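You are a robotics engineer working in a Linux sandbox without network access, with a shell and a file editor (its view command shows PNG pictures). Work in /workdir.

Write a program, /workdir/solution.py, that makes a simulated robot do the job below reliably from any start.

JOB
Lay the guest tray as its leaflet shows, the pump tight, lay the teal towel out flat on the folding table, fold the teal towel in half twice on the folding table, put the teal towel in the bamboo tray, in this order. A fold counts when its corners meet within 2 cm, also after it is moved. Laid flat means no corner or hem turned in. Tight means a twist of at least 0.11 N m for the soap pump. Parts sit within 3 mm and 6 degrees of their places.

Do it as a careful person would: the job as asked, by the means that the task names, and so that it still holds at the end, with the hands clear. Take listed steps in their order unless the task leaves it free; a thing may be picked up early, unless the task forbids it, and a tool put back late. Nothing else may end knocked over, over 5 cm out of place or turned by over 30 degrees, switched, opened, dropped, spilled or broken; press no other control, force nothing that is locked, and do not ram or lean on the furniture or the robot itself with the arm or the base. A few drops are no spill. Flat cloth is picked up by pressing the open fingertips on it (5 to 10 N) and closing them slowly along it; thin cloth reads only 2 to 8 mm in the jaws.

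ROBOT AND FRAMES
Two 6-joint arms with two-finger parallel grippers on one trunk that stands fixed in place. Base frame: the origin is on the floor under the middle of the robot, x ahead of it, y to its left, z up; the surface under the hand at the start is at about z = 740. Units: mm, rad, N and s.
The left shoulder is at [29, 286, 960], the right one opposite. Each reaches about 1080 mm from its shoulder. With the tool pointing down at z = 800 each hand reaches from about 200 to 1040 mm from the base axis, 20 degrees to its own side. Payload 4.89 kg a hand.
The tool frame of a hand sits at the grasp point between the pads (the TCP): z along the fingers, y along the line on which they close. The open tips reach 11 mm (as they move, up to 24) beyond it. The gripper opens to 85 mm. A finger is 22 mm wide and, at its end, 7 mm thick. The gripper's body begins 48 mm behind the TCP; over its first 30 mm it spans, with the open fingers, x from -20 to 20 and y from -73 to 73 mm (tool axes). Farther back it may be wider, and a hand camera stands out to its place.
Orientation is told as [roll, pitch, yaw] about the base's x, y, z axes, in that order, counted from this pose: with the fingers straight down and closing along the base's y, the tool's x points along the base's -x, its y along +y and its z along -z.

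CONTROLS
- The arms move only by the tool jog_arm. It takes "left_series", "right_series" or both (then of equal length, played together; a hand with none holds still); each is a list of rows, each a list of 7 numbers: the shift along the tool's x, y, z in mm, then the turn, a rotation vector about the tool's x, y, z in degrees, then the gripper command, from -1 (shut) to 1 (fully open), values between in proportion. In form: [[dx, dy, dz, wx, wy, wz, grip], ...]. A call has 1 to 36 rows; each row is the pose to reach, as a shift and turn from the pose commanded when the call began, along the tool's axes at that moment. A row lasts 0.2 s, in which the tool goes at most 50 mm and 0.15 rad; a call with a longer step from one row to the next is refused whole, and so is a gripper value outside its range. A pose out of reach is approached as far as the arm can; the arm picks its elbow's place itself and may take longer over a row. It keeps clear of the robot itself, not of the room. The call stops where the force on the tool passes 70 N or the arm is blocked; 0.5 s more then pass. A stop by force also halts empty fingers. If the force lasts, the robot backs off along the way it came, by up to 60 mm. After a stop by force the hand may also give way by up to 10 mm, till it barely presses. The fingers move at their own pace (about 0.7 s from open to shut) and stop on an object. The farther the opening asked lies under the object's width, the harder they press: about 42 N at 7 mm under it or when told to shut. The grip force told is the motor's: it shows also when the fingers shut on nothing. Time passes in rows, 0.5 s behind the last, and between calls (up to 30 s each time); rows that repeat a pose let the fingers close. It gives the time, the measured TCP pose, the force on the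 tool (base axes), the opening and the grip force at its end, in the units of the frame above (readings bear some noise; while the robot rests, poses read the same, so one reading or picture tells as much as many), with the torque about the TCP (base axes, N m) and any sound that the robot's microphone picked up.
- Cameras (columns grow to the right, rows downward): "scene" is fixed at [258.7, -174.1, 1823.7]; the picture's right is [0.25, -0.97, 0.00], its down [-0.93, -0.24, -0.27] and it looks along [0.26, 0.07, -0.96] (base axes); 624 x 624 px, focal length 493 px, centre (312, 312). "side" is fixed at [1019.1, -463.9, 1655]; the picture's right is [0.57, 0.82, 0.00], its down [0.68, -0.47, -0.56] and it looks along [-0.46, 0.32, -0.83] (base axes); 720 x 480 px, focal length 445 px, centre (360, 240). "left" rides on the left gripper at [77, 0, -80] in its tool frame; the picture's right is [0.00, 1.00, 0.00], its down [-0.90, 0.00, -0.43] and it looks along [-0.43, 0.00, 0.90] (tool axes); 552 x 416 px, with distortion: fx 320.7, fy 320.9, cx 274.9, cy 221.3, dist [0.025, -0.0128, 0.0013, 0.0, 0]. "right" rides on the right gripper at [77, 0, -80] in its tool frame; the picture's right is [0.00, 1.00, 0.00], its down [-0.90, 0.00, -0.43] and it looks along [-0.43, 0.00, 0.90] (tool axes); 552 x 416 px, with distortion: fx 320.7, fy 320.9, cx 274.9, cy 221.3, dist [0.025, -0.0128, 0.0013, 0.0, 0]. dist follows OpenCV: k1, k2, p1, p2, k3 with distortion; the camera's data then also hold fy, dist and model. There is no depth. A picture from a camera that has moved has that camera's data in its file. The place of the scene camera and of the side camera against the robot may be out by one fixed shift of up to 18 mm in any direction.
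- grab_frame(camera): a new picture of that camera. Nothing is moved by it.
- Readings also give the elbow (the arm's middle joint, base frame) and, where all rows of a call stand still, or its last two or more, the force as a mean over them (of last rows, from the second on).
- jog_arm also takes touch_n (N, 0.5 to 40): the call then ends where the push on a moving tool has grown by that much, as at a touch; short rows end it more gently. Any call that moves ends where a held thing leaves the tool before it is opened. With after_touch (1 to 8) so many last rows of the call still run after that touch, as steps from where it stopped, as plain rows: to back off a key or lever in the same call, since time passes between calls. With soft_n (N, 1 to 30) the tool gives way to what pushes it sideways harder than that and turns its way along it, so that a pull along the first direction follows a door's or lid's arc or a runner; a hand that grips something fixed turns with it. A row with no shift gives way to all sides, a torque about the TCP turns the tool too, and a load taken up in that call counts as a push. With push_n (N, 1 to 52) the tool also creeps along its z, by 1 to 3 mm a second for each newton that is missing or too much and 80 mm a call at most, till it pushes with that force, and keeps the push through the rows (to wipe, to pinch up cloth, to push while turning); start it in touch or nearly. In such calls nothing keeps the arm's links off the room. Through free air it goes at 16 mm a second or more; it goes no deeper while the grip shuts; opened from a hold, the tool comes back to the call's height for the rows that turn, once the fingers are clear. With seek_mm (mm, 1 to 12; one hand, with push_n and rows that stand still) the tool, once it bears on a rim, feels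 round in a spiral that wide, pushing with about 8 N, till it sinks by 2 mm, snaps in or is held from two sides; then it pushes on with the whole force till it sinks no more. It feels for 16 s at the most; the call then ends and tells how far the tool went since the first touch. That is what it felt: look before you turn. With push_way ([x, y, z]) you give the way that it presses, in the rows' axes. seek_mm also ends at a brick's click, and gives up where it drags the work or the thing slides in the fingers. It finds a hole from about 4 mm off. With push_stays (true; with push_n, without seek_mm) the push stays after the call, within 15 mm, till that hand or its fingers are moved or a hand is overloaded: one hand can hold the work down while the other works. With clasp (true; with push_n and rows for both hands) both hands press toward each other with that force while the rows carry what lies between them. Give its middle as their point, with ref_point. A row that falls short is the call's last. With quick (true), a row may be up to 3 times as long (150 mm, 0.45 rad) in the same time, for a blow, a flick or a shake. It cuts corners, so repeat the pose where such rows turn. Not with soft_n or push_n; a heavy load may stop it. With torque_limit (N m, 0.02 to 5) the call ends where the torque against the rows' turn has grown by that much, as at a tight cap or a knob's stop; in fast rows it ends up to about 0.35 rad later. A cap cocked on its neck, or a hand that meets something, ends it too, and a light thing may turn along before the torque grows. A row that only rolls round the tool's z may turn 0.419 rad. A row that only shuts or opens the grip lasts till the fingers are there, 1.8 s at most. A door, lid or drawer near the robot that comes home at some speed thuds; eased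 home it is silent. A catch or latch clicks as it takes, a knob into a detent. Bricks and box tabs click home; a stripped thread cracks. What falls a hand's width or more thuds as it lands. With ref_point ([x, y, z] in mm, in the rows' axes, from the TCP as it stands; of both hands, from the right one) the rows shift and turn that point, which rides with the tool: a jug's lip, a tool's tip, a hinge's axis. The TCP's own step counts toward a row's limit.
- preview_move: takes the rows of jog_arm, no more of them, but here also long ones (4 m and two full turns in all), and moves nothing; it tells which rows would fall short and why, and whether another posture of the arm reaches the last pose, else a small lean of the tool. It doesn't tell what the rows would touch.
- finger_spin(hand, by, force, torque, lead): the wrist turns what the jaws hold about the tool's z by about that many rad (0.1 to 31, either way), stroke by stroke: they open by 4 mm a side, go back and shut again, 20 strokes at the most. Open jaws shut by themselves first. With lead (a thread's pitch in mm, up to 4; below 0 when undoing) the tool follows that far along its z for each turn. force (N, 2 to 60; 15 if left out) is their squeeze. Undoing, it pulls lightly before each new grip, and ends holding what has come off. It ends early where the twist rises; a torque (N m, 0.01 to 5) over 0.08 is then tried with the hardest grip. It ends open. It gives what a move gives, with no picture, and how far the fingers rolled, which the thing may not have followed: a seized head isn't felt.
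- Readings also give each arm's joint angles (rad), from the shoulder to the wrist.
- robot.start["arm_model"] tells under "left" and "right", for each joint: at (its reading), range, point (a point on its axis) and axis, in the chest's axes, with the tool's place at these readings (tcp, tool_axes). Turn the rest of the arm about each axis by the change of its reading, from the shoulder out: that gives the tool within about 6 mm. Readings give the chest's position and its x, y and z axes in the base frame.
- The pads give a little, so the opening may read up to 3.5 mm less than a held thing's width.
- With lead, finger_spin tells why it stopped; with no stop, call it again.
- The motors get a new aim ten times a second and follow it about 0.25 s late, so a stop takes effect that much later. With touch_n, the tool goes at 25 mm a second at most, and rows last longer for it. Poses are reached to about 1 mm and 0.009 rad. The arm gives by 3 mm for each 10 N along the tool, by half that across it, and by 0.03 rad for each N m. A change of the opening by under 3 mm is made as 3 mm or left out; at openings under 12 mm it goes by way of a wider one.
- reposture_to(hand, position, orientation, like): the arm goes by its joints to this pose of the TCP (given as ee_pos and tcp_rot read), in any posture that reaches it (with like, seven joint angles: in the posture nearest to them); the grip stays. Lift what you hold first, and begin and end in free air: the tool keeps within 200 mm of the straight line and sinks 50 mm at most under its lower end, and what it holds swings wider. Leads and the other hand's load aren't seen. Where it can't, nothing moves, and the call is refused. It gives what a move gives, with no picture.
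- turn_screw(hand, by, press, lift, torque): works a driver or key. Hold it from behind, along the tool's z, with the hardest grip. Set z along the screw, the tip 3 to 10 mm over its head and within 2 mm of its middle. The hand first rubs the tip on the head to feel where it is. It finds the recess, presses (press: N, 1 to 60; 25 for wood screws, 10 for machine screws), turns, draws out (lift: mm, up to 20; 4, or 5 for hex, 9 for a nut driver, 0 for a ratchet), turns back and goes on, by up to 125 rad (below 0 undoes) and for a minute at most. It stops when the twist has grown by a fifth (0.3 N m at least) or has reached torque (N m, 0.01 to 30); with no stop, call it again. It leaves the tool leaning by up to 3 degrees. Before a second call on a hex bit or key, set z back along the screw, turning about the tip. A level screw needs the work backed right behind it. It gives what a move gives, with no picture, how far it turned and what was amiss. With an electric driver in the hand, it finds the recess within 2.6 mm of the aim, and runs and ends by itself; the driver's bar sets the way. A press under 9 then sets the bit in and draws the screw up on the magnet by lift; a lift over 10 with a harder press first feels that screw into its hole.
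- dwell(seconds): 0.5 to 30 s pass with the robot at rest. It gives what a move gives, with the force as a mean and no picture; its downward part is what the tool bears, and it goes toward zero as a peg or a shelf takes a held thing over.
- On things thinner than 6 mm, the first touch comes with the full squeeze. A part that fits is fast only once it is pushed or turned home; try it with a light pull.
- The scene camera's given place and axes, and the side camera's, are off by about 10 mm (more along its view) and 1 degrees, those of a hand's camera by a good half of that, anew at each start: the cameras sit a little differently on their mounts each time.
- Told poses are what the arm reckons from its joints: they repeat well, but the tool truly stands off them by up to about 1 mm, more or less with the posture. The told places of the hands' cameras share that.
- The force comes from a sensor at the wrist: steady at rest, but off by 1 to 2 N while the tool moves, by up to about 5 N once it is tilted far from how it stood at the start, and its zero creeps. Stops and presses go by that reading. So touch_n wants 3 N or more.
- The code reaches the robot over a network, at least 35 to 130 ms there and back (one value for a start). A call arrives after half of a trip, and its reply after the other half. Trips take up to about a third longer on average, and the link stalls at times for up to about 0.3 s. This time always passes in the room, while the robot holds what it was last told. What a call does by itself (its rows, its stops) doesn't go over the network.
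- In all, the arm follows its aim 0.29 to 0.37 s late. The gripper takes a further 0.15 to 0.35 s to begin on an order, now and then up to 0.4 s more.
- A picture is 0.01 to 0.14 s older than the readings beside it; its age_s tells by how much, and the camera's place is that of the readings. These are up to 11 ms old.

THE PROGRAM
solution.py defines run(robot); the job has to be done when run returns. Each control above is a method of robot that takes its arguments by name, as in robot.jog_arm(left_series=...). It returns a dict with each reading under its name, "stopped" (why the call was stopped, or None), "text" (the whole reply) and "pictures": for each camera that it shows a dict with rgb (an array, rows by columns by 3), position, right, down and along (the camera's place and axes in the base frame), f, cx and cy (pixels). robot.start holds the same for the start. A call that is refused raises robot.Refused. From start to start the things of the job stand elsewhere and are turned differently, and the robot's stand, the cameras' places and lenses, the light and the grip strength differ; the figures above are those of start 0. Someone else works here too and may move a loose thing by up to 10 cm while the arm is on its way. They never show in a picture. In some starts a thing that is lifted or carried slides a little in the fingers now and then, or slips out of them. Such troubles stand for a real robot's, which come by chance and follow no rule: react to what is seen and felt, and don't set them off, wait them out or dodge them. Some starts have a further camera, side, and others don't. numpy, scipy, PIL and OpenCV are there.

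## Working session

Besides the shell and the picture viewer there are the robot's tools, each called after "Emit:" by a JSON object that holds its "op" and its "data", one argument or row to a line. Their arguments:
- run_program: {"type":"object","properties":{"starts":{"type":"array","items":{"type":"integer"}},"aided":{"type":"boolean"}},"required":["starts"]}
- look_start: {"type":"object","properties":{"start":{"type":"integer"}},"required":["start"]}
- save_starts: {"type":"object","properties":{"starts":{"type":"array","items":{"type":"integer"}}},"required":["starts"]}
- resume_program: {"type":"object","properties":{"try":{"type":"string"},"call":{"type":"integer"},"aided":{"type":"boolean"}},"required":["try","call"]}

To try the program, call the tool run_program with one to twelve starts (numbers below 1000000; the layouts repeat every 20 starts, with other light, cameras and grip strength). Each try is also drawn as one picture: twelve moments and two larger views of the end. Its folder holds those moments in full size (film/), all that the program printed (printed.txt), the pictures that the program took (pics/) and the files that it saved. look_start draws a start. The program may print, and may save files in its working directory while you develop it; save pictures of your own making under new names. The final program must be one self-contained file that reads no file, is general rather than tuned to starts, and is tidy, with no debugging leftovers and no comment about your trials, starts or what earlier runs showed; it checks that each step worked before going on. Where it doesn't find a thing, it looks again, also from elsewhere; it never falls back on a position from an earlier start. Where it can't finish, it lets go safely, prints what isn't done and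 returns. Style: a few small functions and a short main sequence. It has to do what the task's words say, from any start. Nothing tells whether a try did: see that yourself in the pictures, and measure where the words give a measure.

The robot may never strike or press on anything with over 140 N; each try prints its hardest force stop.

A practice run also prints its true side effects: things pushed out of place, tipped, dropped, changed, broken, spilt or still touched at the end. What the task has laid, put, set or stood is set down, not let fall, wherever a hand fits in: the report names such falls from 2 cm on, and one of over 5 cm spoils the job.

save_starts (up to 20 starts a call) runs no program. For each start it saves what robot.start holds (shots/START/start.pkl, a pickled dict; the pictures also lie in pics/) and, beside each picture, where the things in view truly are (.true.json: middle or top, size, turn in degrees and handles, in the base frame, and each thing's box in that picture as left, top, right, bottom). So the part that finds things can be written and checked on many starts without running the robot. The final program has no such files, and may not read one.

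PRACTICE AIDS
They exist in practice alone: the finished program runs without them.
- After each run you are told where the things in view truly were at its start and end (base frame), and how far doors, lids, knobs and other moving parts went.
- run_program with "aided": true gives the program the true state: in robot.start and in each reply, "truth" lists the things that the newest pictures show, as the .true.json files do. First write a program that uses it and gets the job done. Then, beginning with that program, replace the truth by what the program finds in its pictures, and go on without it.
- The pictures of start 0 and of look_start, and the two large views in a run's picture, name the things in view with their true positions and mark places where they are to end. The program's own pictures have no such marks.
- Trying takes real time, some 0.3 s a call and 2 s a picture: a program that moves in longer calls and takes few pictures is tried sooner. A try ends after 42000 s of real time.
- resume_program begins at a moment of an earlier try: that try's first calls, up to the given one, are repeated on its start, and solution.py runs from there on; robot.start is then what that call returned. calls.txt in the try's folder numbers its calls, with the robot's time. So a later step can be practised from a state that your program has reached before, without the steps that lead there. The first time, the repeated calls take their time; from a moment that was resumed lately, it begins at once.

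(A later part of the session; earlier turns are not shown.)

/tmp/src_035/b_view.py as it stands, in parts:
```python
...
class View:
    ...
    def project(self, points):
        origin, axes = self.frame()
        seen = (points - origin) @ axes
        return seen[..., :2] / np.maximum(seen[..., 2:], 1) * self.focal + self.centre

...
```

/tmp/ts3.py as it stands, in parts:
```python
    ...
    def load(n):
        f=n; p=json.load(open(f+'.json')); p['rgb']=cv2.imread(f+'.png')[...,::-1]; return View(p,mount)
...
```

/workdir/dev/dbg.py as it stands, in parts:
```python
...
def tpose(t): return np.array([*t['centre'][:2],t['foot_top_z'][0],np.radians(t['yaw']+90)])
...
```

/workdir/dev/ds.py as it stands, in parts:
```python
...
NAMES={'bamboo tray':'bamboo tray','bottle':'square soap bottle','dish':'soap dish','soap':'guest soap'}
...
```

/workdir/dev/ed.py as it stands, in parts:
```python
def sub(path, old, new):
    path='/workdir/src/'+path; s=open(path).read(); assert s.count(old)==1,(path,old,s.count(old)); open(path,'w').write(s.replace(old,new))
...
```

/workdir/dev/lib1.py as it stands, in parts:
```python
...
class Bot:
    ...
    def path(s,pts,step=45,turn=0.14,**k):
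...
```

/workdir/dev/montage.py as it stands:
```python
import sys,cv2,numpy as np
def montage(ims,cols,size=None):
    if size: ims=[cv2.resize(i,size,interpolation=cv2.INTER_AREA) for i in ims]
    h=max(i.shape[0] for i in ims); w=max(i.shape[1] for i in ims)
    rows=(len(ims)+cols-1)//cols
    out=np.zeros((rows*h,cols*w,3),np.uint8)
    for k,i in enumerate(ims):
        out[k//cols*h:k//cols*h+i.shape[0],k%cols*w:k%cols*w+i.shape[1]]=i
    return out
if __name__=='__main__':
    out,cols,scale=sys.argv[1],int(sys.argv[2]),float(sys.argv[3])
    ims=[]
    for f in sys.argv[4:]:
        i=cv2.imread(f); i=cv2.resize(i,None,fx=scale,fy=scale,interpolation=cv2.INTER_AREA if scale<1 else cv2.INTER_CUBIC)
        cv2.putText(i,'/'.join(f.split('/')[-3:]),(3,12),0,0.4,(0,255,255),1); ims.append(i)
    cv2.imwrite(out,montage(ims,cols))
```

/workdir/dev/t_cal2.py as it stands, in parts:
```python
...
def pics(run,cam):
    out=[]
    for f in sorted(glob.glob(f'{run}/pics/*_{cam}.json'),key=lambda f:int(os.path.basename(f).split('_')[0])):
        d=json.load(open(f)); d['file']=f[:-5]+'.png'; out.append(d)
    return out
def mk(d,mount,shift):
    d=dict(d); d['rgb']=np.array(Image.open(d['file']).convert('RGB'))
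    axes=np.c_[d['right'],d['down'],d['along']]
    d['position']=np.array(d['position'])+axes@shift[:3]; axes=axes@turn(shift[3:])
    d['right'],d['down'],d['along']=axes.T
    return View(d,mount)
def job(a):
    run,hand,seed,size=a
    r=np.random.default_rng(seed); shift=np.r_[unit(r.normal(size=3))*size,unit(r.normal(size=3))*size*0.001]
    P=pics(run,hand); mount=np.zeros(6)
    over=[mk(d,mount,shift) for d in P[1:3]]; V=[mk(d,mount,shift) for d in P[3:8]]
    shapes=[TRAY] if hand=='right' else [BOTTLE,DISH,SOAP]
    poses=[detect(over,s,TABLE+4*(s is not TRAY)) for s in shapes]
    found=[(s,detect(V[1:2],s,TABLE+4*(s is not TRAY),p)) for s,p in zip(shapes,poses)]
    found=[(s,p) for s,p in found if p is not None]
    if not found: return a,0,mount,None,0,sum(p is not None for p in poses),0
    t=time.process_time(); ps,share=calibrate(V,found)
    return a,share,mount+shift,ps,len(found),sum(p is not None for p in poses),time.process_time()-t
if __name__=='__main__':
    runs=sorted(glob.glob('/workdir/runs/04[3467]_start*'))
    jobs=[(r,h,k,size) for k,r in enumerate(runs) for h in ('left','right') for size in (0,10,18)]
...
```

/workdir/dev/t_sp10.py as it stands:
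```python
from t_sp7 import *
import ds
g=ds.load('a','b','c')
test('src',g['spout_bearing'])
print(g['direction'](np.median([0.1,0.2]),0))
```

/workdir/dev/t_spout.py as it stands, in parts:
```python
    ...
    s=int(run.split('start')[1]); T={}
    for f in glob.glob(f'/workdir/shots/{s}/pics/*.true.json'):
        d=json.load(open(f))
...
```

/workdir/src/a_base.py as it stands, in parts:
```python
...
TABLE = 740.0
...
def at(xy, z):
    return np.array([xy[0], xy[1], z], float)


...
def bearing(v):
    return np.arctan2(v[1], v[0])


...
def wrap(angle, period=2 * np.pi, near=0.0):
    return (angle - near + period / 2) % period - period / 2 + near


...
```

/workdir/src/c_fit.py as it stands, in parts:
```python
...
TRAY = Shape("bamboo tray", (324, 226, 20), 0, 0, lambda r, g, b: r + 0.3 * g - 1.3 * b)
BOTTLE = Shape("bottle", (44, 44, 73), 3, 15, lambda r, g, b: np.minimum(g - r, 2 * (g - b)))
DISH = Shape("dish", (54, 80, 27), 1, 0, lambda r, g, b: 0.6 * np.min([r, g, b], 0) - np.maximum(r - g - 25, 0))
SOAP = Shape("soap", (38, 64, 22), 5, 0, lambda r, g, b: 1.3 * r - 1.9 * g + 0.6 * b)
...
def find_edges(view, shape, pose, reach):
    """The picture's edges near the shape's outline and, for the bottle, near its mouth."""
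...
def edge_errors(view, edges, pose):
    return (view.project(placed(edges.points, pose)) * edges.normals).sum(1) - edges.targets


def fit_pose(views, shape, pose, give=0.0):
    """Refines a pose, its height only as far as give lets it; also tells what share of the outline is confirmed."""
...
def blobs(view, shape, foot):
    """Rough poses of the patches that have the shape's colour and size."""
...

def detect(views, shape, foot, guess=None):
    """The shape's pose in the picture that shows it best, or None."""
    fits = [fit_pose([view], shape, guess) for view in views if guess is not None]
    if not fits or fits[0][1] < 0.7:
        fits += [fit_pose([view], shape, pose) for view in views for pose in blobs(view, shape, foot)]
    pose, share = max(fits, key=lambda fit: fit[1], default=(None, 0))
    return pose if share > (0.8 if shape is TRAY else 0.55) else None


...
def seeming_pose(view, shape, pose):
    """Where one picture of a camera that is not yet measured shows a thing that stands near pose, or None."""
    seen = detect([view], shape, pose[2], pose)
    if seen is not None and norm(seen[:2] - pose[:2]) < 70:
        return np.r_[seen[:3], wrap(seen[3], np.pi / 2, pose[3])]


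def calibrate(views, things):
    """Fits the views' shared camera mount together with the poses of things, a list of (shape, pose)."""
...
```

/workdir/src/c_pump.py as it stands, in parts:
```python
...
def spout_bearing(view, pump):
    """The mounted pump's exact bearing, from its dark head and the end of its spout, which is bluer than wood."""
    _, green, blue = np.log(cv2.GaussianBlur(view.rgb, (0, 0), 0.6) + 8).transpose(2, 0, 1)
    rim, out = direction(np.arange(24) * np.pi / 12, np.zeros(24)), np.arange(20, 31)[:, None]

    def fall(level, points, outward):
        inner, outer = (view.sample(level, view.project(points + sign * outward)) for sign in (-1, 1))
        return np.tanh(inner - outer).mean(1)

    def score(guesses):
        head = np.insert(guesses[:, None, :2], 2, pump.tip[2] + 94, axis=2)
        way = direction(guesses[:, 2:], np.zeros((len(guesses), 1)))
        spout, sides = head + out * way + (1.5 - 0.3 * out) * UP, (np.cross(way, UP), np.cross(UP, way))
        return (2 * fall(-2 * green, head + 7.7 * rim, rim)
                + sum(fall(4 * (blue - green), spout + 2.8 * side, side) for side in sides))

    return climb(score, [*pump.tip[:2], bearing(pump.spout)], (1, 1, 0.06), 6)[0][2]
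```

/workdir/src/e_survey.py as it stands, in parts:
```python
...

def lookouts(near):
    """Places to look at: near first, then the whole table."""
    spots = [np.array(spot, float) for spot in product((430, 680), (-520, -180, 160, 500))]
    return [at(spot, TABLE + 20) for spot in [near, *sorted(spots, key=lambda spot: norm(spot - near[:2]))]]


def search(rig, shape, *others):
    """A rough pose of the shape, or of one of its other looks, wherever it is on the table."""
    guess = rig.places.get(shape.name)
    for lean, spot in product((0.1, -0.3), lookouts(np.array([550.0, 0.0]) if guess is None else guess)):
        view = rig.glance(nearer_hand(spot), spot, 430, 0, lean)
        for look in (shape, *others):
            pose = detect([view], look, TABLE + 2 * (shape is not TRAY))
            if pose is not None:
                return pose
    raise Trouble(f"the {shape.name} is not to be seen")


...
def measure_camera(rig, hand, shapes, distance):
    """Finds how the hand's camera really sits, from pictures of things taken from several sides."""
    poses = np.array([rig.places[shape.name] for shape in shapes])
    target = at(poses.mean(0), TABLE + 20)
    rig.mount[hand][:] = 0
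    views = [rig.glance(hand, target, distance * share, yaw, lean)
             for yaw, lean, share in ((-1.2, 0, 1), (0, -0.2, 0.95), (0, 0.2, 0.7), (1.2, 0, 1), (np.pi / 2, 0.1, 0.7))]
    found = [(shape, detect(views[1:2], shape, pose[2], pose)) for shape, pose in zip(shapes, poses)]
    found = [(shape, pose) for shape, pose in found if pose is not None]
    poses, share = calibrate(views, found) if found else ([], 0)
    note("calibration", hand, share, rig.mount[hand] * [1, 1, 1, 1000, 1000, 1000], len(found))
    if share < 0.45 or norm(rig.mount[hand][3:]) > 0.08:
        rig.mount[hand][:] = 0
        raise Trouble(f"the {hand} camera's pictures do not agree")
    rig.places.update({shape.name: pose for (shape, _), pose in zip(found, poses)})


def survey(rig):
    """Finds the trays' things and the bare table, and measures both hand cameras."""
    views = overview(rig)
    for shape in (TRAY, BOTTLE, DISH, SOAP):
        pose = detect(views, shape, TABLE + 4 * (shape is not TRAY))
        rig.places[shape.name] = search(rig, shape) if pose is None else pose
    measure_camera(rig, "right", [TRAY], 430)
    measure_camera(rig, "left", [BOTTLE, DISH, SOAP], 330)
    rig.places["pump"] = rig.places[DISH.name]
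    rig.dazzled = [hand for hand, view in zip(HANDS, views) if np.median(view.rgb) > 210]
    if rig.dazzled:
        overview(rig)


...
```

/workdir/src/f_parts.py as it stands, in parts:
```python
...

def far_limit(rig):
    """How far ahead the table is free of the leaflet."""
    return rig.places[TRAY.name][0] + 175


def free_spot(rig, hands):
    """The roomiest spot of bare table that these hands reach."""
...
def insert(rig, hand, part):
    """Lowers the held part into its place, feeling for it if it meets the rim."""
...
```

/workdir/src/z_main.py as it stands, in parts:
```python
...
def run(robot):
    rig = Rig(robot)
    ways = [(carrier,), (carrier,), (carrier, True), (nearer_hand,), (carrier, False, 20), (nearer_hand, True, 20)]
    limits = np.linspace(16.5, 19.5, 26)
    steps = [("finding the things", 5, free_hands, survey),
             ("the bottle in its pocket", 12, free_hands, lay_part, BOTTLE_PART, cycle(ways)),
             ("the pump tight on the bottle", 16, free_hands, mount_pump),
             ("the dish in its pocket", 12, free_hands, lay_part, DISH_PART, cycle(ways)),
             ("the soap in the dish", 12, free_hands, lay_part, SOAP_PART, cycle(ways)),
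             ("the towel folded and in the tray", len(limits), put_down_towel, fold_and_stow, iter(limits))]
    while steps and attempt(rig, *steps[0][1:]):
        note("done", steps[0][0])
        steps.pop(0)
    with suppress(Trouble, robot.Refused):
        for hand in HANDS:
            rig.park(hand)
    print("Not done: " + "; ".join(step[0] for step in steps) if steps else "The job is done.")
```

```bash
cd /workdir/dev; cat > t_cal3.py <<'EOF'
from t_cal2 import *
from montage import montage
R=pickle.load(open('/tmp/cal_new.pkl','rb'))
ims=[]
for x in R:
    n=x[0][0].split('/')[-1]
    if (n,x[0][1]) in (('046_start238','left'),('047_start1119','left'),('047_start1119','right'),('047_start1104','right'),('047_start1107','left'),('043_start4','right')) or 0.45<x[1]<0.7:
        print(n,x[0][1:],round(x[1],2),np.round(x[2]*[1,1,1,1e3,1e3,1e3],1),None if x[3] is None else np.round(x[3][:,[0,1,3]],1).tolist())
for run in ('046_start238','047_start1119'):
    P=pics('/workdir/runs/'+run,'left')
    ims+=[cv2.resize(cv2.imread(d['file']),None,fx=.55,fy=.55) for d in P[1:9]]
cv2.imwrite('/workdir/view/m.png',montage(ims,4))
EOF
python3 t_cal3.py; grep calibration ../runs/047_start1119/log.txt ../runs/04[34]_start4/log.txt
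```

```text
043_start1001 ('left', 0, 18) 0.56 [ 0.8  1.9  2.7 -8.3  8.   8.6] [[672.6, 441.6, 1.6], [512.3, 407.9, -0.0]]
043_start172 ('left', 2, 0) 0.61 [-2.5 -3.1  4.5  3.8  0.7  2.4] [[616.3, 405.8, 0.1], [533.7, 366.2, 0.1], [540.7, 375.7, 0.1]]
043_start172 ('left', 2, 10) 0.6 [-2.5 -3.2  4.5  3.8  0.7  2.4] [[616.3, 405.8, 0.1], [533.7, 366.2, 0.1], [540.7, 375.7, 0.1]]
043_start172 ('left', 2, 18) 0.61 [-2.5 -3.3  4.6  3.8  0.7  2.4] [[616.3, 405.8, 0.1], [533.7, 366.2, 0.1], [540.7, 375.7, 0.1]]
043_start198 ('left', 9, 18) 0.58 [ -4.6  -6.5   0.7 -11.    5.9 -24.5] [[630.1, 399.7, 0.1]]
043_start4 ('left', 11, 0) 0.59 [  0.3  -0.6 -15.6   6.   11.6  -1. ] [[584.2, 329.2, 1.5]]
043_start4 ('left', 11, 10) 0.62 [  0.5  -0.3 -15.7   6.8  11.3  -2.7] [[583.8, 329.1, 1.5]]
043_start4 ('left', 11, 18) 0.61 [  0.7  -0.3 -16.    6.6  11.5  -2.6] [[583.6, 329.3, -0.1]]
043_start4 ('right', 11, 0) 0.85 [  -5.4   -0.3    3.1    0.6   33.2 -112.1] [[552.1, -266.0, 0.0]]
043_start4 ('right', 11, 10) 0.85 [  -5.4   -0.3    3.1    0.2   33.5 -111.8] [[552.1, -266.0, 0.0]]
043_start4 ('right', 11, 18) 0.85 [  -5.3   -0.2    3.    -0.    33.9 -111.9] [[552.1, -266.0, 0.0]]
044_start1013 ('left', 18, 18) 0.64 [-2.3  1.1 -1.3 -2.7 -3.5 21. ] [[684.4, 296.2, 0.0], [523.7, 260.7, 0.0]]
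046_start238 ('left', 34, 0) 0.44 [  10.    38.9   -9.1  100.4   66.  -272.3] [[573.4, 401.2, 0.3], [497.0, 344.0, 0.3], [997.6, 181.0, -0.7]]
046_start238 ('left', 34, 10) 0.46 [  10.    38.9   -9.2  101.7   65.4 -270.6] [[573.6, 401.3, 0.3], [497.2, 344.1, 0.3]]
046_start238 ('left', 34, 18) 0.5 [   6.5   41.1   -7.6  102.1   72.7 -266.8] [[576.6, 402.3, 0.4], [498.7, 346.7, 0.3]]
047_start1104 ('right', 40, 0) 1.0 [  3.3  -0.3   2.3   0.1 -13.3  22.5] [[551.7, -265.3, -0.1]]
047_start1104 ('right', 40, 10) 1.0 [  3.3  -0.2   2.2   0.2 -13.3  22.5] [[551.7, -265.3, -0.1]]
047_start1104 ('right', 40, 18) 0.44 [  55.6   20.4    9.7   16.3 -380.4  793.2] [[536.0, -254.4, -1.0]]
047_start1107 ('left', 43, 0) 0.79 [ 4.5 -6.6 -4.  11.8 18.9 -4.1] [[619.8, 335.9, 0.1], [535.5, 297.8, 0.0], [458.3, 295.2, 0.0]]
047_start1107 ('left', 43, 10) 0.7 [ 4.1 -7.2 -3.3 10.1 18.3  2. ] [[619.8, 335.2, 0.1], [458.7, 295.7, 0.0]]
047_start1107 ('left', 43, 18) 0.77 [ 4.7 -6.4 -4.3 12.5 16.1  6. ] [[620.3, 335.2, 0.1], [535.5, 298.0, 0.0]]
047_start1119 ('left', 45, 0) 0.99 [ -0.7   2.4 -27.9  -2.9  10.4   7. ] [[407.0, 407.4, 0.0]]
047_start1119 ('left', 45, 10) 0.42 [  0.4   3.3 -30.3  -0.5  10.6  -3.1] [[568.3, 449.9, 0.1], [493.0, 404.3, 0.0]]
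047_start1119 ('left', 45, 18) 0.19 [-10.  -41.9  -9.3 -40.9  -3.8   4.6] [[460.1, 395.7, 0.0]]
047_start1119 ('right', 45, 0) 1.0 [  1.3  -0.7  -2.6  -6.3 -13.   29.8] [[550.3, -214.7, 0.1]]
047_start1119 ('right', 45, 10) 1.0 [  1.3  -0.7  -2.7  -6.3 -12.8  29.7] [[550.3, -214.7, 0.1]]
047_start1119 ('right', 45, 18) 0.45 [  65.7   34.8   12.    17.8 -460.7  949.8] [[534.7, -207.8, -1.0]]
../runs/047_start1119/log.txt:  23.9 calibration right 1.0 [1.33, -0.66, -2.61, -6.25, -13.08, 29.91] 1
../runs/047_start1119/log.txt:  43.1 calibration left 0.99 [-0.69, 2.37, -27.94, -2.94, 10.73, 6.0] 1
../runs/043_start4/log.txt:  44.0 calibration right 1.0 [-1.39, -0.64, 3.03, 0.81, -8.58, 8.29] 1
../runs/043_start4/log.txt:  62.8 calibration left 0.67 [-3.76, -0.69, -15.33, 17.53, 1.85, 0.11] 3
../runs/044_start4/log.txt:  46.3 calibration right 1.0 [-1.52, -1.04, 3.08, -0.3, -5.61, -0.47] 1
../runs/044_start4/log.txt:  65.0 calibration left 0.45 [0.0, -0.1, 0.13, 166.84, 0.6, 0.38] 1
../runs/044_start4/log.txt: 117.4 calibration right 1.0 [-1.42, -1.27, 2.87, -0.63, -8.51, 9.0] 1
../runs/044_start4/log.txt: 136.2 calibration left 0.53 [-4.14, -2.04, -12.09, 17.57, 5.57, -6.33] 2
```

View /workdir/view/m.png

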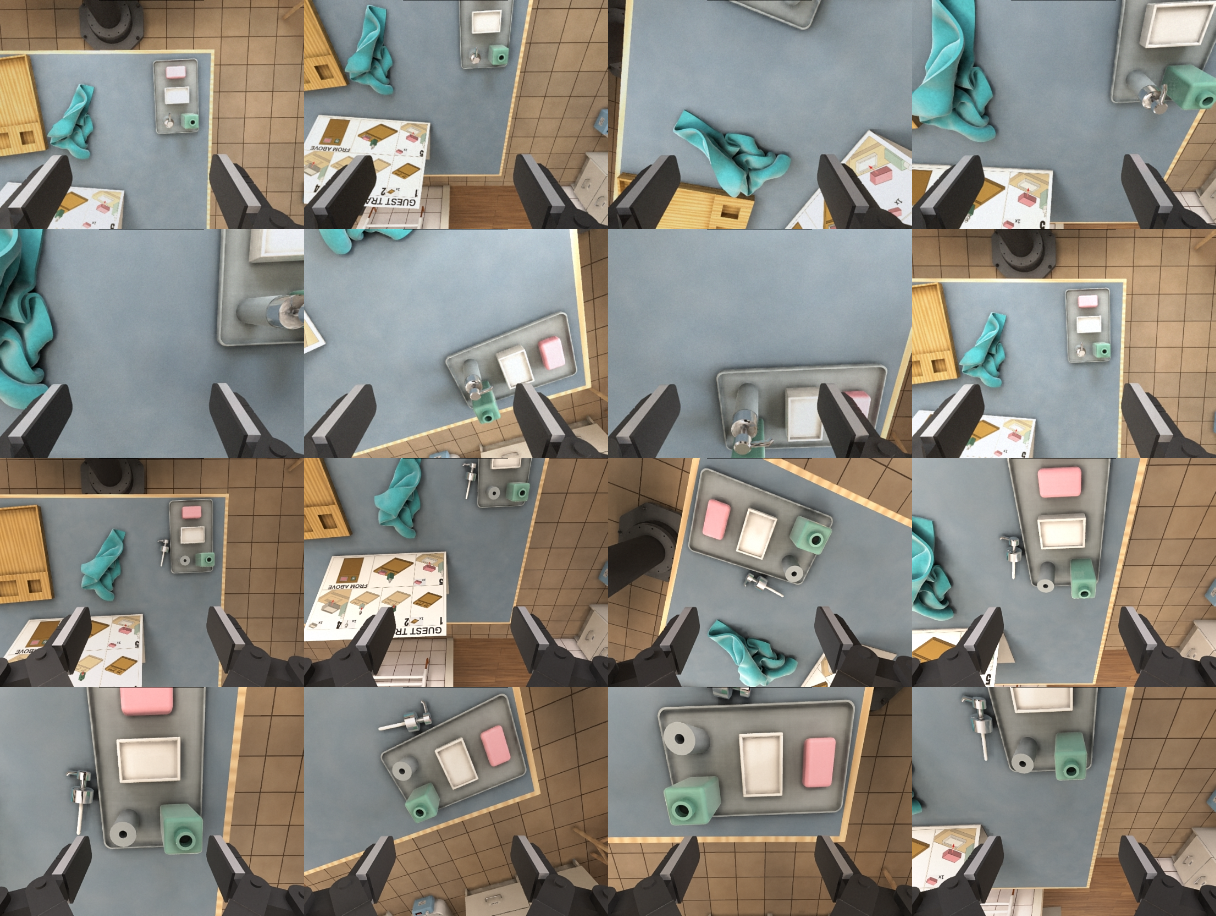

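```bash
cd /workdir/dev; grep -n "detect(\|far_limit" ../src/*.py; cat > /tmp/p3.py <<'EOF'
from ed import *
sub('c_fit.py','''def detect(views, shape, foot, guess=None):
    """The shape's pose in the picture that shows it best, or None."""
    fits = [fit_pose([view], shape, guess) for view in views if guess is not None]
    if not fits or fits[0][1] < 0.7:
        fits += [fit_pose([view], shape, pose) for view in views for pose in blobs(view, shape, foot)]
    pose, share = max(fits, key=lambda fit: fit[1], default=(None, 0))
''','''def detect(views, shape, foot, limit):
    """The shape's pose, no farther ahead than limit, in the picture that shows it best, or None."""
    fits = [fit_pose([view], shape, pose) for view in views for pose in blobs(view, shape, foot) if pose[0] < limit]
    pose, share = max(fits, key=lambda fit: fit[1], default=(None, 0))
''')
sub('c_fit.py','''    seen = detect([view], shape, pose[2], pose)
    if seen is not None and norm(seen[:2] - pose[:2]) < 70:
        return np.r_[seen[:3], wrap(seen[3], np.pi / 2, pose[3])]
''','''    starts = [pose] + [start for start in blobs(view, shape, pose[2]) if norm(start[:2] - pose[:2]) < 60]
    seen, share = max((fit_pose([view], shape, start, 1) for start in starts), key=lambda fit: fit[1])
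    if share > 0.6:
        return np.r_[seen[:3], wrap(seen[3], np.pi / 2, pose[3])]
''')
sub('e_survey.py','''    found = [(shape, detect(views[1:2], shape, pose[2], pose)) for shape, pose in zip(shapes, poses)]
    found = [(shape, pose) for shape, pose in found if pose is not None]
''','''    found = [thing for thing in zip(shapes, poses) if sum(seeming_pose(view, *thing) is not None for view in views) > 1]
''')
sub('e_survey.py','''detect([view], look, TABLE + 2 * (shape is not TRAY))''','''detect([view], look, TABLE + 2 * (shape is not TRAY), far_limit(rig) + 50)''')
sub('e_survey.py','''detect(views, shape, TABLE + 4 * (shape is not TRAY))''','''detect(views, shape, TABLE + 4 * (shape is not TRAY), far_limit(rig) + 50)''')
sub('f_parts.py','''def far_limit(rig):
    """How far ahead the table is free of the leaflet."""
    return rig.places[TRAY.name][0] + 175


''','')
sub('e_survey.py','''def lookouts(near):''','''def far_limit(rig):
    """How far ahead the table is free of the leaflet, which stands behind the bamboo tray."""
    return rig.places.get(TRAY.name, [np.inf])[0] + 175


def lookouts(near):''')
EOF
PYTHONPATH=. python3 /tmp/p3.py
python3 - <<'EOF'
s=open('t_cal2.py').read()
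a=s.index("    poses=[detect(over"); b=s.index("    if not found")
s=s[:a]+'''    tr=detect([mk(d,np.zeros(6),np.zeros(6)) for d in pics(run,'right')[1:3]],TRAY,TABLE,1e9)
    poses=[detect(over,s,TABLE+4*(s is not TRAY),tr[0]+225 if tr is not None else 1e9) for s in shapes]
    found=[t for t in zip(shapes,poses) if t[1] is not None and sum(seeming_pose(v,*t) is not None for v in V)>1]
'''+s[b:]
s=s.replace("runs=sorted(glob.glob('/workdir/runs/04[3467]_start*'))","runs=sorted(glob.glob('/workdir/runs/04[3467]_start*'))")
open('t_cal2.py','w').write(s)
EOF
OMP_NUM_THREADS=1 timeout 575 python3 t_cal2.py /tmp/cal_new.pkl
```

```text
../src/c_fit.py:94:def detect(views, shape, foot, guess=None):
../src/c_fit.py:120:    seen = detect([view], shape, pose[2], pose)
../src/e_survey.py:17:            pose = detect([view], look, TABLE + 2 * (shape is not TRAY))
../src/e_survey.py:44:    found = [(shape, detect(views[1:2], shape, pose[2], pose)) for shape, pose in zip(shapes, poses)]
../src/e_survey.py:58:        pose = detect(views, shape, TABLE + 4 * (shape is not TRAY))
../src/f_parts.py:12:def far_limit(rig):
../src/f_parts.py:22:    worth -= 0.5 * (CELLS[..., 0] - far_limit(rig) + 110).clip(0)
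../src/g_pump.py:49:    limit = far_limit(rig)
../src/h_outline.py:88:    worth = ndimage.gaussian_filter(worth - 2 * (CELLS[..., 0] - far_limit(rig) + 150).clip(0), 12)
left 0 n 46 bad [('043_start4', 0.38, 1, 2), ('044_start4', 0.0, 0, 1), ('046_start238', 0.47, 2, 3)] low shares [0.71 0.72 0.72 0.73 0.74 0.74] time 1.5
left 10 n 46 bad [('043_start4', 0.42, 1, 2)] low shares [0.54 0.72 0.72 0.72 0.73 0.73] time 1.6
left 18 n 46 bad [('043_start4', 0.42, 1, 2)] low shares [0.47 0.54 0.72 0.72 0.72 0.73] time 1.6
right 0 n 46 bad [('044_start4', 0.72, 1, 1)] low shares [0.97 1.   1.   1.   1.   1.  ] time 0.4
right 10 n 46 bad [('044_start4', 0.71, 1, 1)] low shares [0.96 1.   1.   1.   1.   1.  ] time 0.4
right 18 n 46 bad [('044_start4', 0.71, 1, 1)] low shares [0.97 1.   1.   1.   1.   1.  ] time 0.4
```

```bash
cd /workdir/dev; cat > t_cal4.py <<'EOF'
from t_cal2 import *
for run in ('043_start4','044_start4','045_start4'):
  for hand in ('left','right'):
    P=pics('/workdir/runs/'+run,hand)
    yaws=[bearing(np.array(d['right']))-np.pi/2 for d in P]
    for k in range(len(P)-4):
        if np.all(abs(wrap(np.array(yaws[k:k+5])-[-1.2,0,0,1.2,np.pi/2]))<0.15):
            mount=np.zeros(6); V=[mk(d,mount,np.zeros(6)) for d in P[k:k+5]]
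            things=[(TRAY,np.array([556,-262,740,-0.09]))] if hand=='right' else [(BOTTLE,np.array([584,325,744,-0.07])),(DISH,np.array([497,296,744,-0.07])),(SOAP,np.array([420,301,744,-0.07]))]
            n=[sum(seeming_pose(v,*t) is not None for v in V) for t in things]
            found=[t for t,c in zip(things,n) if c>1]
            ps,share=calibrate(V,found) if found else (np.zeros((1,4)),0)
            print(run,hand,k,n,round(share,2),np.round(mount*[1,1,1,1e3,1e3,1e3],1),np.round(ps[:,:2],1).tolist())
EOF
python3 t_cal4.py; echo "true: bottle 580,321 dish 493,292 soap 416,297 tray 552,-265"
```

```text
043_start4 left 5 [3, 2, 1] 0.72 [ -4.   -0.4 -15.4  18.1   2.9  -1.4] [[580.9, 320.2], [493.4, 292.7]]
043_start4 right 4 [5] 1.0 [-1.4 -0.6  3.   0.8 -8.6  8.3] [[551.5, -265.9]]
044_start4 left 5 [1, 2, 1] 0.61 [ -3.6  -1.1 -13.3  18.3   3.2  -2.2] [[492.5, 292.4]]
044_start4 left 18 [1, 4, 2] 0.64 [ -4.1  -2.  -14.1  15.    8.3 -21. ] [[492.8, 291.2], [416.6, 296.6]]
044_start4 right 5 [5] 1.0 [-1.5 -1.   3.1 -0.3 -5.6 -0.5] [[551.5, -266.0]]
044_start4 right 14 [5] 1.0 [-1.4 -1.3  2.9 -0.6 -8.6  9.1] [[551.4, -266.0]]
045_start4 left 5 [0, 0, 0] 0 [0. 0. 0. 0. 0. 0.] [[0.0, 0.0]]
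045_start4 left 10 [0, 0, 0] 0 [0. 0. 0. 0. 0. 0.] [[0.0, 0.0]]
045_start4 left 15 [0, 0, 0] 0 [0. 0. 0. 0. 0. 0.] [[0.0, 0.0]]
045_start4 right 5 [5] 1.0 [-1.8 -1.   3.  -0.  -5.6  2.5] [[551.4, -265.8]]
true: bottle 580,321 dish 493,292 soap 416,297 tray 552,-265
```

```bash
cd /workdir/dev; head -30 ../runs/045_start4/log.txt | cut -c1-170; cat ../runs/045_start4/printed.txt; tail -2 ../runs/045_start4/calls.txt; cat > /tmp/v.py <<'EOF'
from t_cal2 import *
from montage import montage
ims=[]
for run in ('045_start4','044_start4'):
    P=pics('/workdir/runs/'+run,'left')
    ims+=[cv2.resize(cv2.imread(d['file']),None,fx=.45,fy=.45) for d in P[5:10]]
cv2.imwrite('/workdir/view/m.png',montage(ims,5))
EOF
PYTHONPATH=. python3 /tmp/v.py
```

```text
  49.8 calibration left 0.97 [-4.87, -2.57, -15.81, 10.47, 8.08, -10.76] 1
  69.4 calibration right 1.0 [-1.77, -0.99, 2.99, -0.02, -5.62, 2.52] 1
  85.7 dazzled ['left'] {'bamboo tray': [551.38, -265.85, 740.0, -0.08], 'bottle': [594.88, 318.66, 742.0, 1.59], 'dish': [491.3, 314.59, 742.0, -0.08], 'soap': [518.86, 
 107.4 calibration left 0.77 [-4.6, -4.59, -23.88, 3.38, 5.42, -4.48] 1
 107.4 tray by left [554.58, -263.12, 740.0, -0.09]
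 125.1 calibration left 0.78 [-7.04, -2.5, -23.94, 7.0, 20.72, -44.84] 1
 125.1 tray by left [554.47, -263.12, 740.0, -0.04]
 131.7 left sees bottle [581.44, 270.01, 732.43, -0.01] 0.29
 136.5 left sees dish [492.25, 322.8, 746.87, -0.03] 0.38
76 136.5 s jog_arm
77 136.6 s grab_frameTraceback (most recent call last):
  File "/tmp/v.py", line 1, in <module>
    from t_cal2 import *
  File "/workdir/dev/t_cal2.py", line 2, in <module>
    import ds
  File "/workdir/dev/ds.py", line 17, in <module>
    import json,re,cv2
ModuleNotFoundError: No module named 'cv2'
```

View /workdir/view/m.png

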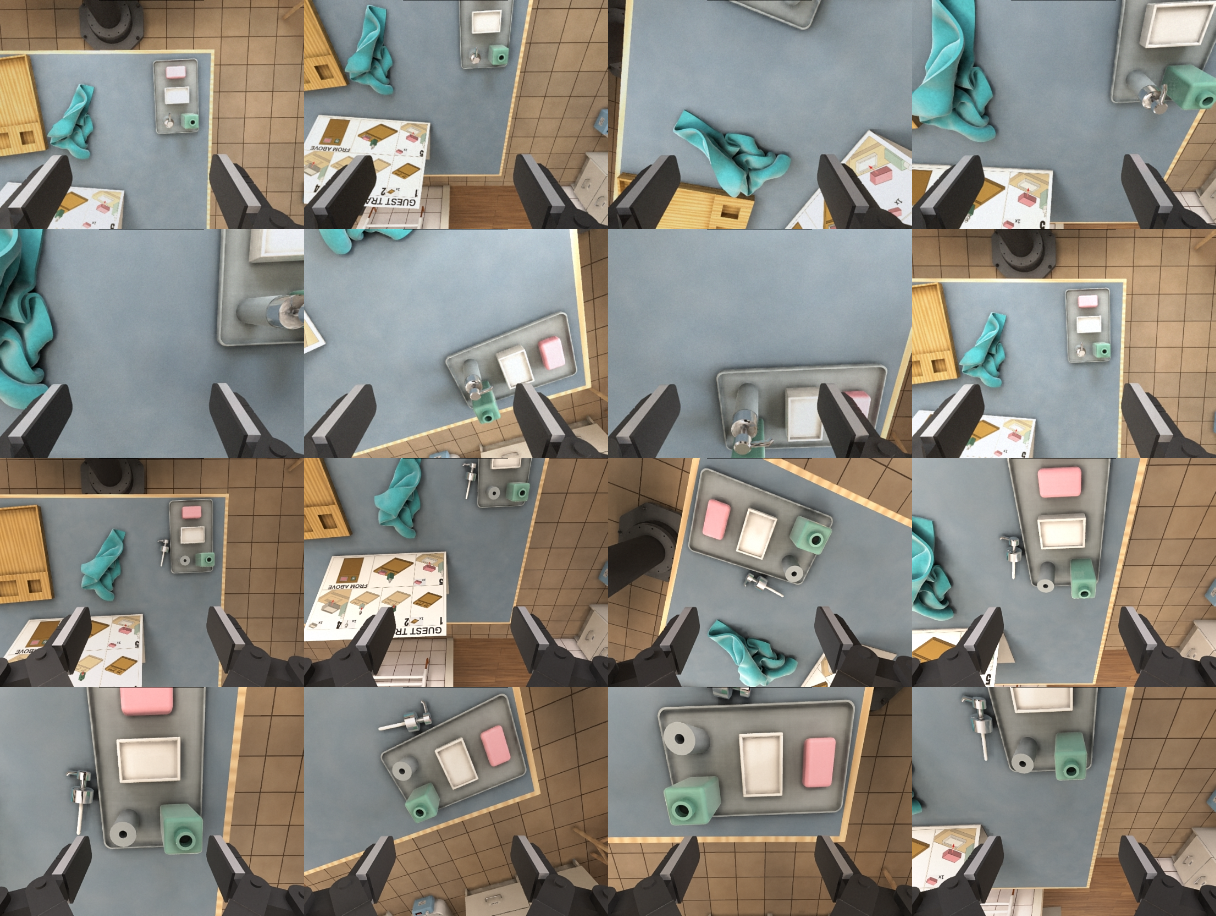

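```bash
cd /workdir/dev; cat > /tmp/p4.py <<'EOF'
from ed import *
sub('e_survey.py','''def survey(rig):
    """Finds the trays' things and the bare table, and measures both hand cameras."""
''','''def survey(rig, targets):
    """Finds the trays' things and the bare table, and measures both hand cameras, the left one on the next target."""
''')
sub('e_survey.py','''    measure_camera(rig, "left", [BOTTLE, DISH, SOAP], 330)
''','''    measure_camera(rig, "left", *next(targets))
''')
sub('z_main.py','''    limits = np''','''    targets = [([BOTTLE, DISH, SOAP], 330), ([BOTTLE, DISH, SOAP], 390), ([TRAY], 430)]
    limits = np''')
sub('z_main.py','''5, free_hands, survey)''','''6, free_hands, survey, cycle(targets))''')
sub('c_pump.py','''from its dark head and the end''','''from the rim of its head and the end''')
sub('c_pump.py','''        return (2 * fall(-2 * green, head + 7.7 * rim, rim)
''','''        return (2 * abs(fall(2 * green, head + 7.7 * rim, rim))
''')
EOF
PYTHONPATH=. python3 /tmp/p4.py; python3 t_sp10.py; cat ../src/e_survey.py | sed -n 1,75p; grep -n "spout\|stroke\|dropped\|trouble\|twist" ../runs/047_start1116/log.txt | cut -c1-140 | sed -n 1,70p
```

```text
src          err -0.88 sd 0.59 view dev [-0.  -0.1  0.2] [0.19 0.2  0.19] max 0.6 vs coarse -2.11 sd 1.75
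[0.99 0.15 0.  ]


# ---------------------------------------------------------------- finding things

def far_limit(rig):
    """How far ahead the table is free of the leaflet, which stands behind the bamboo tray."""
    return rig.places.get(TRAY.name, [np.inf])[0] + 175


def lookouts(near):
    """Places to look at: near first, then the whole table."""
    spots = [np.array(spot, float) for spot in product((430, 680), (-520, -180, 160, 500))]
    return [at(spot, TABLE + 20) for spot in [near, *sorted(spots, key=lambda spot: norm(spot - near[:2]))]]


def search(rig, shape, *others):
    """A rough pose of the shape, or of one of its other looks, wherever it is on the table."""
    guess = rig.places.get(shape.name)
    for lean, spot in product((0.1, -0.3), lookouts(np.array([550.0, 0.0]) if guess is None else guess)):
        view = rig.glance(nearer_hand(spot), spot, 430, 0, lean)
        for look in (shape, *others):
            pose = detect([view], look, TABLE + 2 * (shape is not TRAY), far_limit(rig) + 50)
            if pose is not None:
                return pose
    raise Trouble(f"the {shape.name} is not to be seen")


def overview(rig):
    """Pictures that cover the table; notes where it is bare."""
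    views = []
    for pitch in (0.33, -0.1):
        rig.opening = {hand: 85.0 for hand in HANDS}
        rig.follow({hand: (at(rig.position(hand), max(rig.position(hand)[2], CLEAR)), None) for hand in HANDS},
                   {hand: (np.array([610, 265 * SIDE[hand], 1270]), tool_axes(0, pitch)) for hand in HANDS})
        views += [rig.look(hand) for hand in HANDS if rig.dazzled != [hand]]
    for hand, ahead in product(rig.dazzled, (400, 650)):
        views.append(rig.glance(hand, at((ahead, 240 * SIDE[hand]), TABLE), 600, 0, 0.05))
    rig.bare = bare_table(views)
    return views


def measure_camera(rig, hand, shapes, distance):
    """Finds how the hand's camera really sits, from pictures of things taken from several sides."""
    poses = np.array([rig.places[shape.name] for shape in shapes])
    target = at(poses.mean(0), TABLE + 20)
    rig.mount[hand][:] = 0
    views = [rig.glance(hand, target, distance * share, yaw, lean)
             for yaw, lean, share in ((-1.2, 0, 1), (0, -0.2, 0.95), (0, 0.2, 0.7), (1.2, 0, 1), (np.pi / 2, 0.1, 0.7))]
    found = [thing for thing in zip(shapes, poses) if sum(seeming_pose(view, *thing) is not None for view in views) > 1]
    poses, share = calibrate(views, found) if found else ([], 0)
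    note("calibration", hand, share, rig.mount[hand] * [1, 1, 1, 1000, 1000, 1000], len(found))
    if share < 0.45 or norm(rig.mount[hand][3:]) > 0.08:
        rig.mount[hand][:] = 0
        raise Trouble(f"the {hand} camera's pictures do not agree")
    rig.places.update({shape.name: pose for (shape, _), pose in zip(found, poses)})


def survey(rig, targets):
    """Finds the trays' things and the bare table, and measures both hand cameras, the left one on the next target."""
    views = overview(rig)
    for shape in (TRAY, BOTTLE, DISH, SOAP):
        pose = detect(views, shape, TABLE + 4 * (shape is not TRAY), far_limit(rig) + 50)
        rig.places[shape.name] = search(rig, shape) if pose is None else pose
    measure_camera(rig, "right", [TRAY], 430)
    measure_camera(rig, "left", *next(targets))
    rig.places["pump"] = rig.places[DISH.name]
    rig.dazzled = [hand for hand, view in zip(HANDS, views) if np.median(view.rgb) > 210]
    if rig.dazzled:
        overview(rig)


def close_views(rig, hand, target):
    return [rig.glance(hand, target, 240, 0, lean) for lean in (-0.3, 0.15)][::-1]


6:  74.9 trouble lay_part Trouble('stopped in row 3 (right hand): the held thing left the tool; the commanded pose is now the measured one')
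26: 358.0 held spout 17.9
29: 368.4 dropped
31: 373.0 stroke 120.09 [-0.03, -0.3, -6.5] 0.03 False
33: 395.2 stroke 300.4 [0.07, 0.1, -1.2] 0.02 False
35: 411.9 stroke 479.85 [0.27, -0.0, -1.5] 0.02 False
37: 428.7 stroke 659.76 [0.27, 0.1, -1.5] 0.02 False
40: 443.1 twist 129.09 0.02 0.0
41: 444.5 twist 126.39 0.18 0.0
42: 444.5 stroke 713.56 [-0.53, -0.0, -0.4] 0.18 True
46: 467.7 spout 3.57
47: 479.6 stroke -57.3 [0.43, -0.21, -5.3] -0.02 False
49: 501.4 stroke -229.7 [-0.07, -0.21, 0.5] -0.03 False
51: 519.1 stroke -409.21 [0.63, 0.29, 0.5] -0.03 False
53: 537.3 stroke -589.57 [-0.07, 0.09, 0.9] -0.04 False
55: 553.6 stroke -712.24 [0.23, -0.31, 0.3] -0.01 False
57: 556.1 held spout -1.97
104: 805.7 dropped
106: 809.7 stroke 100.84 [-0.97, -2.31, 3.4] 0.02 False
108: 830.7 stroke 279.89 [0.23, -0.21, -1.8] 0.02 False
110: 850.6 stroke 459.8 [-0.07, -0.21, -1.4] 0.02 False
112: 867.5 stroke 640.28 [0.03, -0.21, -1.9] 0.03 False
114: 884.2 stroke 819.96 [-0.27, 0.09, -1.4] 0.02 False
117: 901.8 twist 6.3 0.01 0.0
118: 903.2 twist 3.5 0.17 0.0
119: 904.6 twist 0.29 0.17 0.0
120: 904.6 stroke 999.87 [0.53, -0.51, -1.7] 0.17 False
123: 921.9 twist 71.48 0.02 0.0
124: 923.3 twist 68.67 0.18 0.0
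125: 923.3 stroke 1006.74 [0.13, -0.21, -0.3] 0.18 True
129: 947.6 spout 85.62
130: 970.1 stroke -147.08 [-0.32, -0.32, -4.8] -0.03 False
132: 992.3 stroke -326.7 [-0.22, 0.18, 1.3] -0.03 False
134:1012.4 stroke -506.72 [-0.02, -0.22, 1.2] -0.03 False
136:1031.3 stroke -687.15 [0.28, -0.42, 1.1] -0.03 False
138:1051.8 stroke -866.6 [0.28, -0.12, 0.6] -0.01 False
140:1069.8 stroke -989.73 [0.38, -0.02, -0.4] -0.01 False
142:1072.3 held spout 11.71
145:1081.1 dropped
147:1085.5 stroke 113.79 [0.48, 0.18, -1.3] 0.02 False
149:1102.3 stroke 293.81 [-0.12, -0.62, -1.6] 0.05 False
151:1123.8 stroke 474.01 [0.28, -0.52, -1.5] 0.03 False
153:1146.2 stroke 654.89 [-0.02, -0.32, -1.8] 0.03 False
156:1160.4 twist 119.69 0.03 0.01
157:1161.8 twist 117.17 0.19 0.01
158:1161.8 stroke 717.11 [0.68, 0.08, 0.0] 0.19 True
162:1184.6 spout -2.61
194:1494.7 trouble fold_and_stow Trouble('stopped in row 3 (right hand): the held thing left the tool; the commanded pose is now the measure
206:1625.9 trouble fold_and_stow Trouble('the fingers did not get the cloth') 
226:1853.8 trouble fold_and_stow Trouble("the towel's corners do not meet") 
242:2020.8 trouble fold_and_stow Trouble("the towel's corners do not meet") 
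268:2267.5 trouble fold_and_stow Trouble("the towel's corners do not meet") 
```

```bash
cd /workdir/dev; grep -n " tray \[" ../runs/047_start1119/log.txt | cut -c1-90; grep -E "locate|trouble|inserted" ../runs/047_start1101/log.txt | head -12 | cut -c1-170; cat > /tmp/v.py <<'EOF'
import sys; sys.path.insert(0,'/workdir/dev')
from t_cal2 import *
from montage import montage
ims=[]
for run,c in (('047_start1107',(618,335)),('047_start1119',(567,448))):
  for d in pics('/workdir/runs/'+run,'left')[3:8]:
    v=mk(d,np.zeros(6),np.zeros(6)); p=v.project(at(c,790)).astype(int); r=62
    im=cv2.copyMakeBorder(v.rgb.astype(np.uint8)[...,::-1],r,r,r,r,0)[p[1]:p[1]+2*r,p[0]:p[0]+2*r]
    ims.append(cv2.resize(im,None,fx=2,fy=2,interpolation=cv2.INTER_CUBIC))
cv2.imwrite('/workdir/view/m.png',montage(ims,5))
EOF
python3 /tmp/v.py
```

```text
4:  55.0 tray [550.14, -211.17, 740.0, 0.05] 0.94
8: 127.0 tray [547.5, -208.25, 740.0, 0.02] 0.9
46: 457.0 tray [547.69, -208.74, 740.0, 0.02] 0.92
50: 477.4 tray [547.9, -208.44, 740.0, 0.02] 0.92
55: 583.7 tray [547.61, -205.27, 740.0, -0.01] 0.94
58: 596.7 tray [547.76, -205.17, 740.0, -0.01] 0.94
62: 677.5 tray [547.74, -205.14, 740.0, -0.01] 0.94
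240:2531.5 tray [547.7, -205.37, 740.0, -0.01] 0.93
242:2560.3 tray [547.6, -205.19, 740.0, -0.01] 0.93
  64.8 locate bottle left (44, 44, 73) [672.34, 443.33, 744.56, 0.01] 0.91
  80.4 trouble lay_part Trouble('stopped in row 3 (left hand): the held thing left the tool; the commanded pose is now the measured one') 
 117.6 locate bottle right (44, 44, 73) [673.76, 444.58, 742.47, 0.03] 0.57
 129.1 locate bottle left (44, 44, 73) [671.95, 442.84, 743.56, 0.02] 0.82
 163.7 locate bottle right (44, 44, 73) [583.67, 211.93, 740.05, -1.54] 0.91
 179.6 trouble lay_part Trouble('stopped in row 3 (right hand): the held thing left the tool; the commanded pose is now the measured one') 
 207.4 locate bottle right (73, 44, 44) [655.67, 210.4, 738.11, 0.09, -0.15, -0.02] 0.89
 212.6 locate bottle right (73, 44, 44) [649.19, 213.77, 739.77, 0.08, 0.04, 0.09] 0.85
 247.6 locate bottle right (73, 44, 44) [535.94, -50.09, 739.22, 0.09, -0.03, -0.03] 0.82
 307.6 locate bottle right (44, 44, 73) [537.3, -88.01, 741.3, -1.56, -0.04, 0.01] 0.83
 329.3 inserted bottle [-0.57, -0.04, 15.7]
 644.9 locate dish left (54, 80, 27) [587.51, 407.77, 744.32, 0.01] 1.0
```

View /workdir/view/m.png

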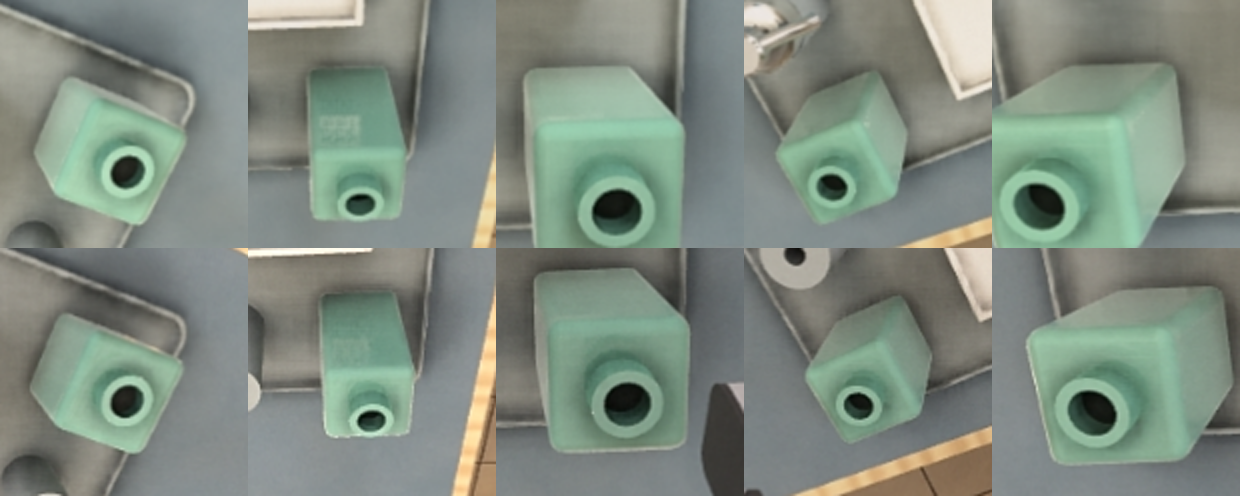

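```bash
cd /workdir/dev; cat > t_cal5.py <<'EOF'
from t_cal2 import *
import t_cal2
TRUE={}
for s in range(20):
    T={}
    for f in glob.glob(f'/workdir/shots/{s}/pics/*.true.json'):
        d=json.load(open(f))
        for x in (d['things'] if isinstance(d,dict) else d):
            if 'centre' in x: T[x['name']]=x
    TRUE[s]=T
def cal(views,things,prior):
    mount, scale = views[0].mount, np.array([1, 1, 1, 0.002, 0.002, 0.002])
    poses = np.array([pose for _, pose in things])
    def errors(x, edges):
        mount[:], poses[:, [0, 1, 3]] = x[:6] * scale, x[6:].reshape(-1, 3) * [1, 1, 0.01]
        return np.concatenate([edge_errors(v, e, poses[k]) * e.weights for v, k, e in edges] + [x[:6] * prior])
    def adjust(edges, tolerance):
        start = np.r_[mount / scale, (poses[:, [0, 1, 3]] / [1, 1, 0.01]).ravel()]
        errors(least_squares(errors, start, args=(edges,), loss="cauchy", f_scale=tolerance, max_nfev=12).x, edges)
    seen = [(v, k, seeming_pose(v, *thing)) for v in views for k, thing in enumerate(things)]
    adjust([(v, k, find_edges(v, things[k][0], pose, 8)) for v, k, pose in seen if pose is not None], 12)
    for reach in (14, 9, 5, 3, 2):
        edges = [(v, k, find_edges(v, shape, poses[k], reach)) for v in views for k, (shape, _) in enumerate(things)]
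        adjust(edges, reach / 5)
    return poses
def job(a):
    run,hand=a; s=int(run.split('start')[1]); T=TRUE[s%20]
    P=pics(run,hand); yaws=[bearing(np.array(d['right']))-np.pi/2 for d in P]
    ks=[k for k in range(len(P)-4) if np.all(abs(wrap(np.array(yaws[k:k+5])-[-1.2,0,0,1.2,np.pi/2]))<0.25)]
    if not ks: return None
    mount=np.zeros(6); V=[mk(d,mount,np.zeros(6)) for d in P[ks[-1]:ks[-1]+5]]
    shapes=[TRAY] if hand=='right' else [BOTTLE,DISH,SOAP]
    true=np.array([ds.tpose(T[ds.NAMES[sh.name]]) for sh in shapes])
    ps,share=calibrate(V,[(sh,p+[4,-4,0,0.02]) for sh,p in zip(shapes,true)])
    return run.split('/')[-1],hand,mount.copy(),ps-true,share
if __name__=='__main__':
    print(TRUE[19]['bamboo tray'])
    runs=sorted(glob.glob('/workdir/runs/04[013467]_start*'))
    with Pool(2) as p: R=[r for r in p.map(job,[(r,h) for r in runs for h in ('right','left')]) if r]
    pickle.dump(R,open('/tmp/cal5.pkl','wb'))
    for h in ('right','left'):
        X=[r for r in R if r[1]==h]
        roll=np.array([r[2][3:]@[0,-0.43,0.9] for r in X])*1e3; err=np.array([np.median(r[3][:,3]) for r in X])*1e3
        print(h,len(X),'roll mean %.1f sd %.1f; yaw err mean %.1f sd %.1f; slope %.2f'%(roll.mean(),roll.std(),err.mean(),err.std(),np.polyfit(roll,err,1)[0]),'mount sd',(np.array([r[2] for r in X])*[1,1,1,1e3,1e3,1e3]).std(0).round(1))
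        for k in np.argsort(-abs(err))[:8]: print('   ',X[k][0],round(roll[k]),round(err[k]),np.round(X[k][3][:,:2].mean(0),1),round(X[k][4],2))
EOF
OMP_NUM_THREADS=1 timeout 575 python3 t_cal5.py
```

```text
{'name': 'bamboo tray', 'centre': [551.0, -213.0, 750.0], 'size': [226.0, 324.0, 20.0], 'yaw': -85.0, 'tilt': 0, 'foot_top_z': [740.0, 760.0]}
right 70 roll mean -0.9 sd 10.3; yaw err mean -0.7 sd 9.8; slope -0.70 mount sd [3.4 2.9 5.8 5.8 7.4 9.6]
    047_start1119 33 -37 [-0.7 -1.7] 1.0
    047_start1105 -27 22 [ 0.2 -0.3] 1.0
    044_start1005 26 -17 [ 0.2 -0.7] 1.0
    043_start197 -9 16 [ 0.2 -0.3] 1.0
    043_start193 2 -15 [-0.6  0.3] 1.0
    047_start1100 25 -15 [0.6 1.1] 1.0
    047_start1104 26 -14 [-0.3 -0.3] 1.0
    044_start0 2 -14 [-0.2  0.1] 1.0
left 70 roll mean -1.9 sd 13.0; yaw err mean 3.8 sd 11.2; slope -0.70 mount sd [ 3.6  3.5  7.2  7.8  6.9 12.6]
    043_start193 -38 33 [-0.2  0.4] 0.76
    044_start14 28 -27 [0.2 0.6] 0.75
    044_start1013 33 -26 [-0.9  0.1] 0.74
    040_start216 -20 26 [-0.8 -0.7] 0.78
    046_start231 -31 25 [0.3 0.9] 0.76
    040_start210 33 -22 [ 0.4 -0.2] 0.74
    043_start191 -23 20 [-0.5  1.1] 0.76
    046_start229 -20 20 [1.5 0.1] 0.8
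```

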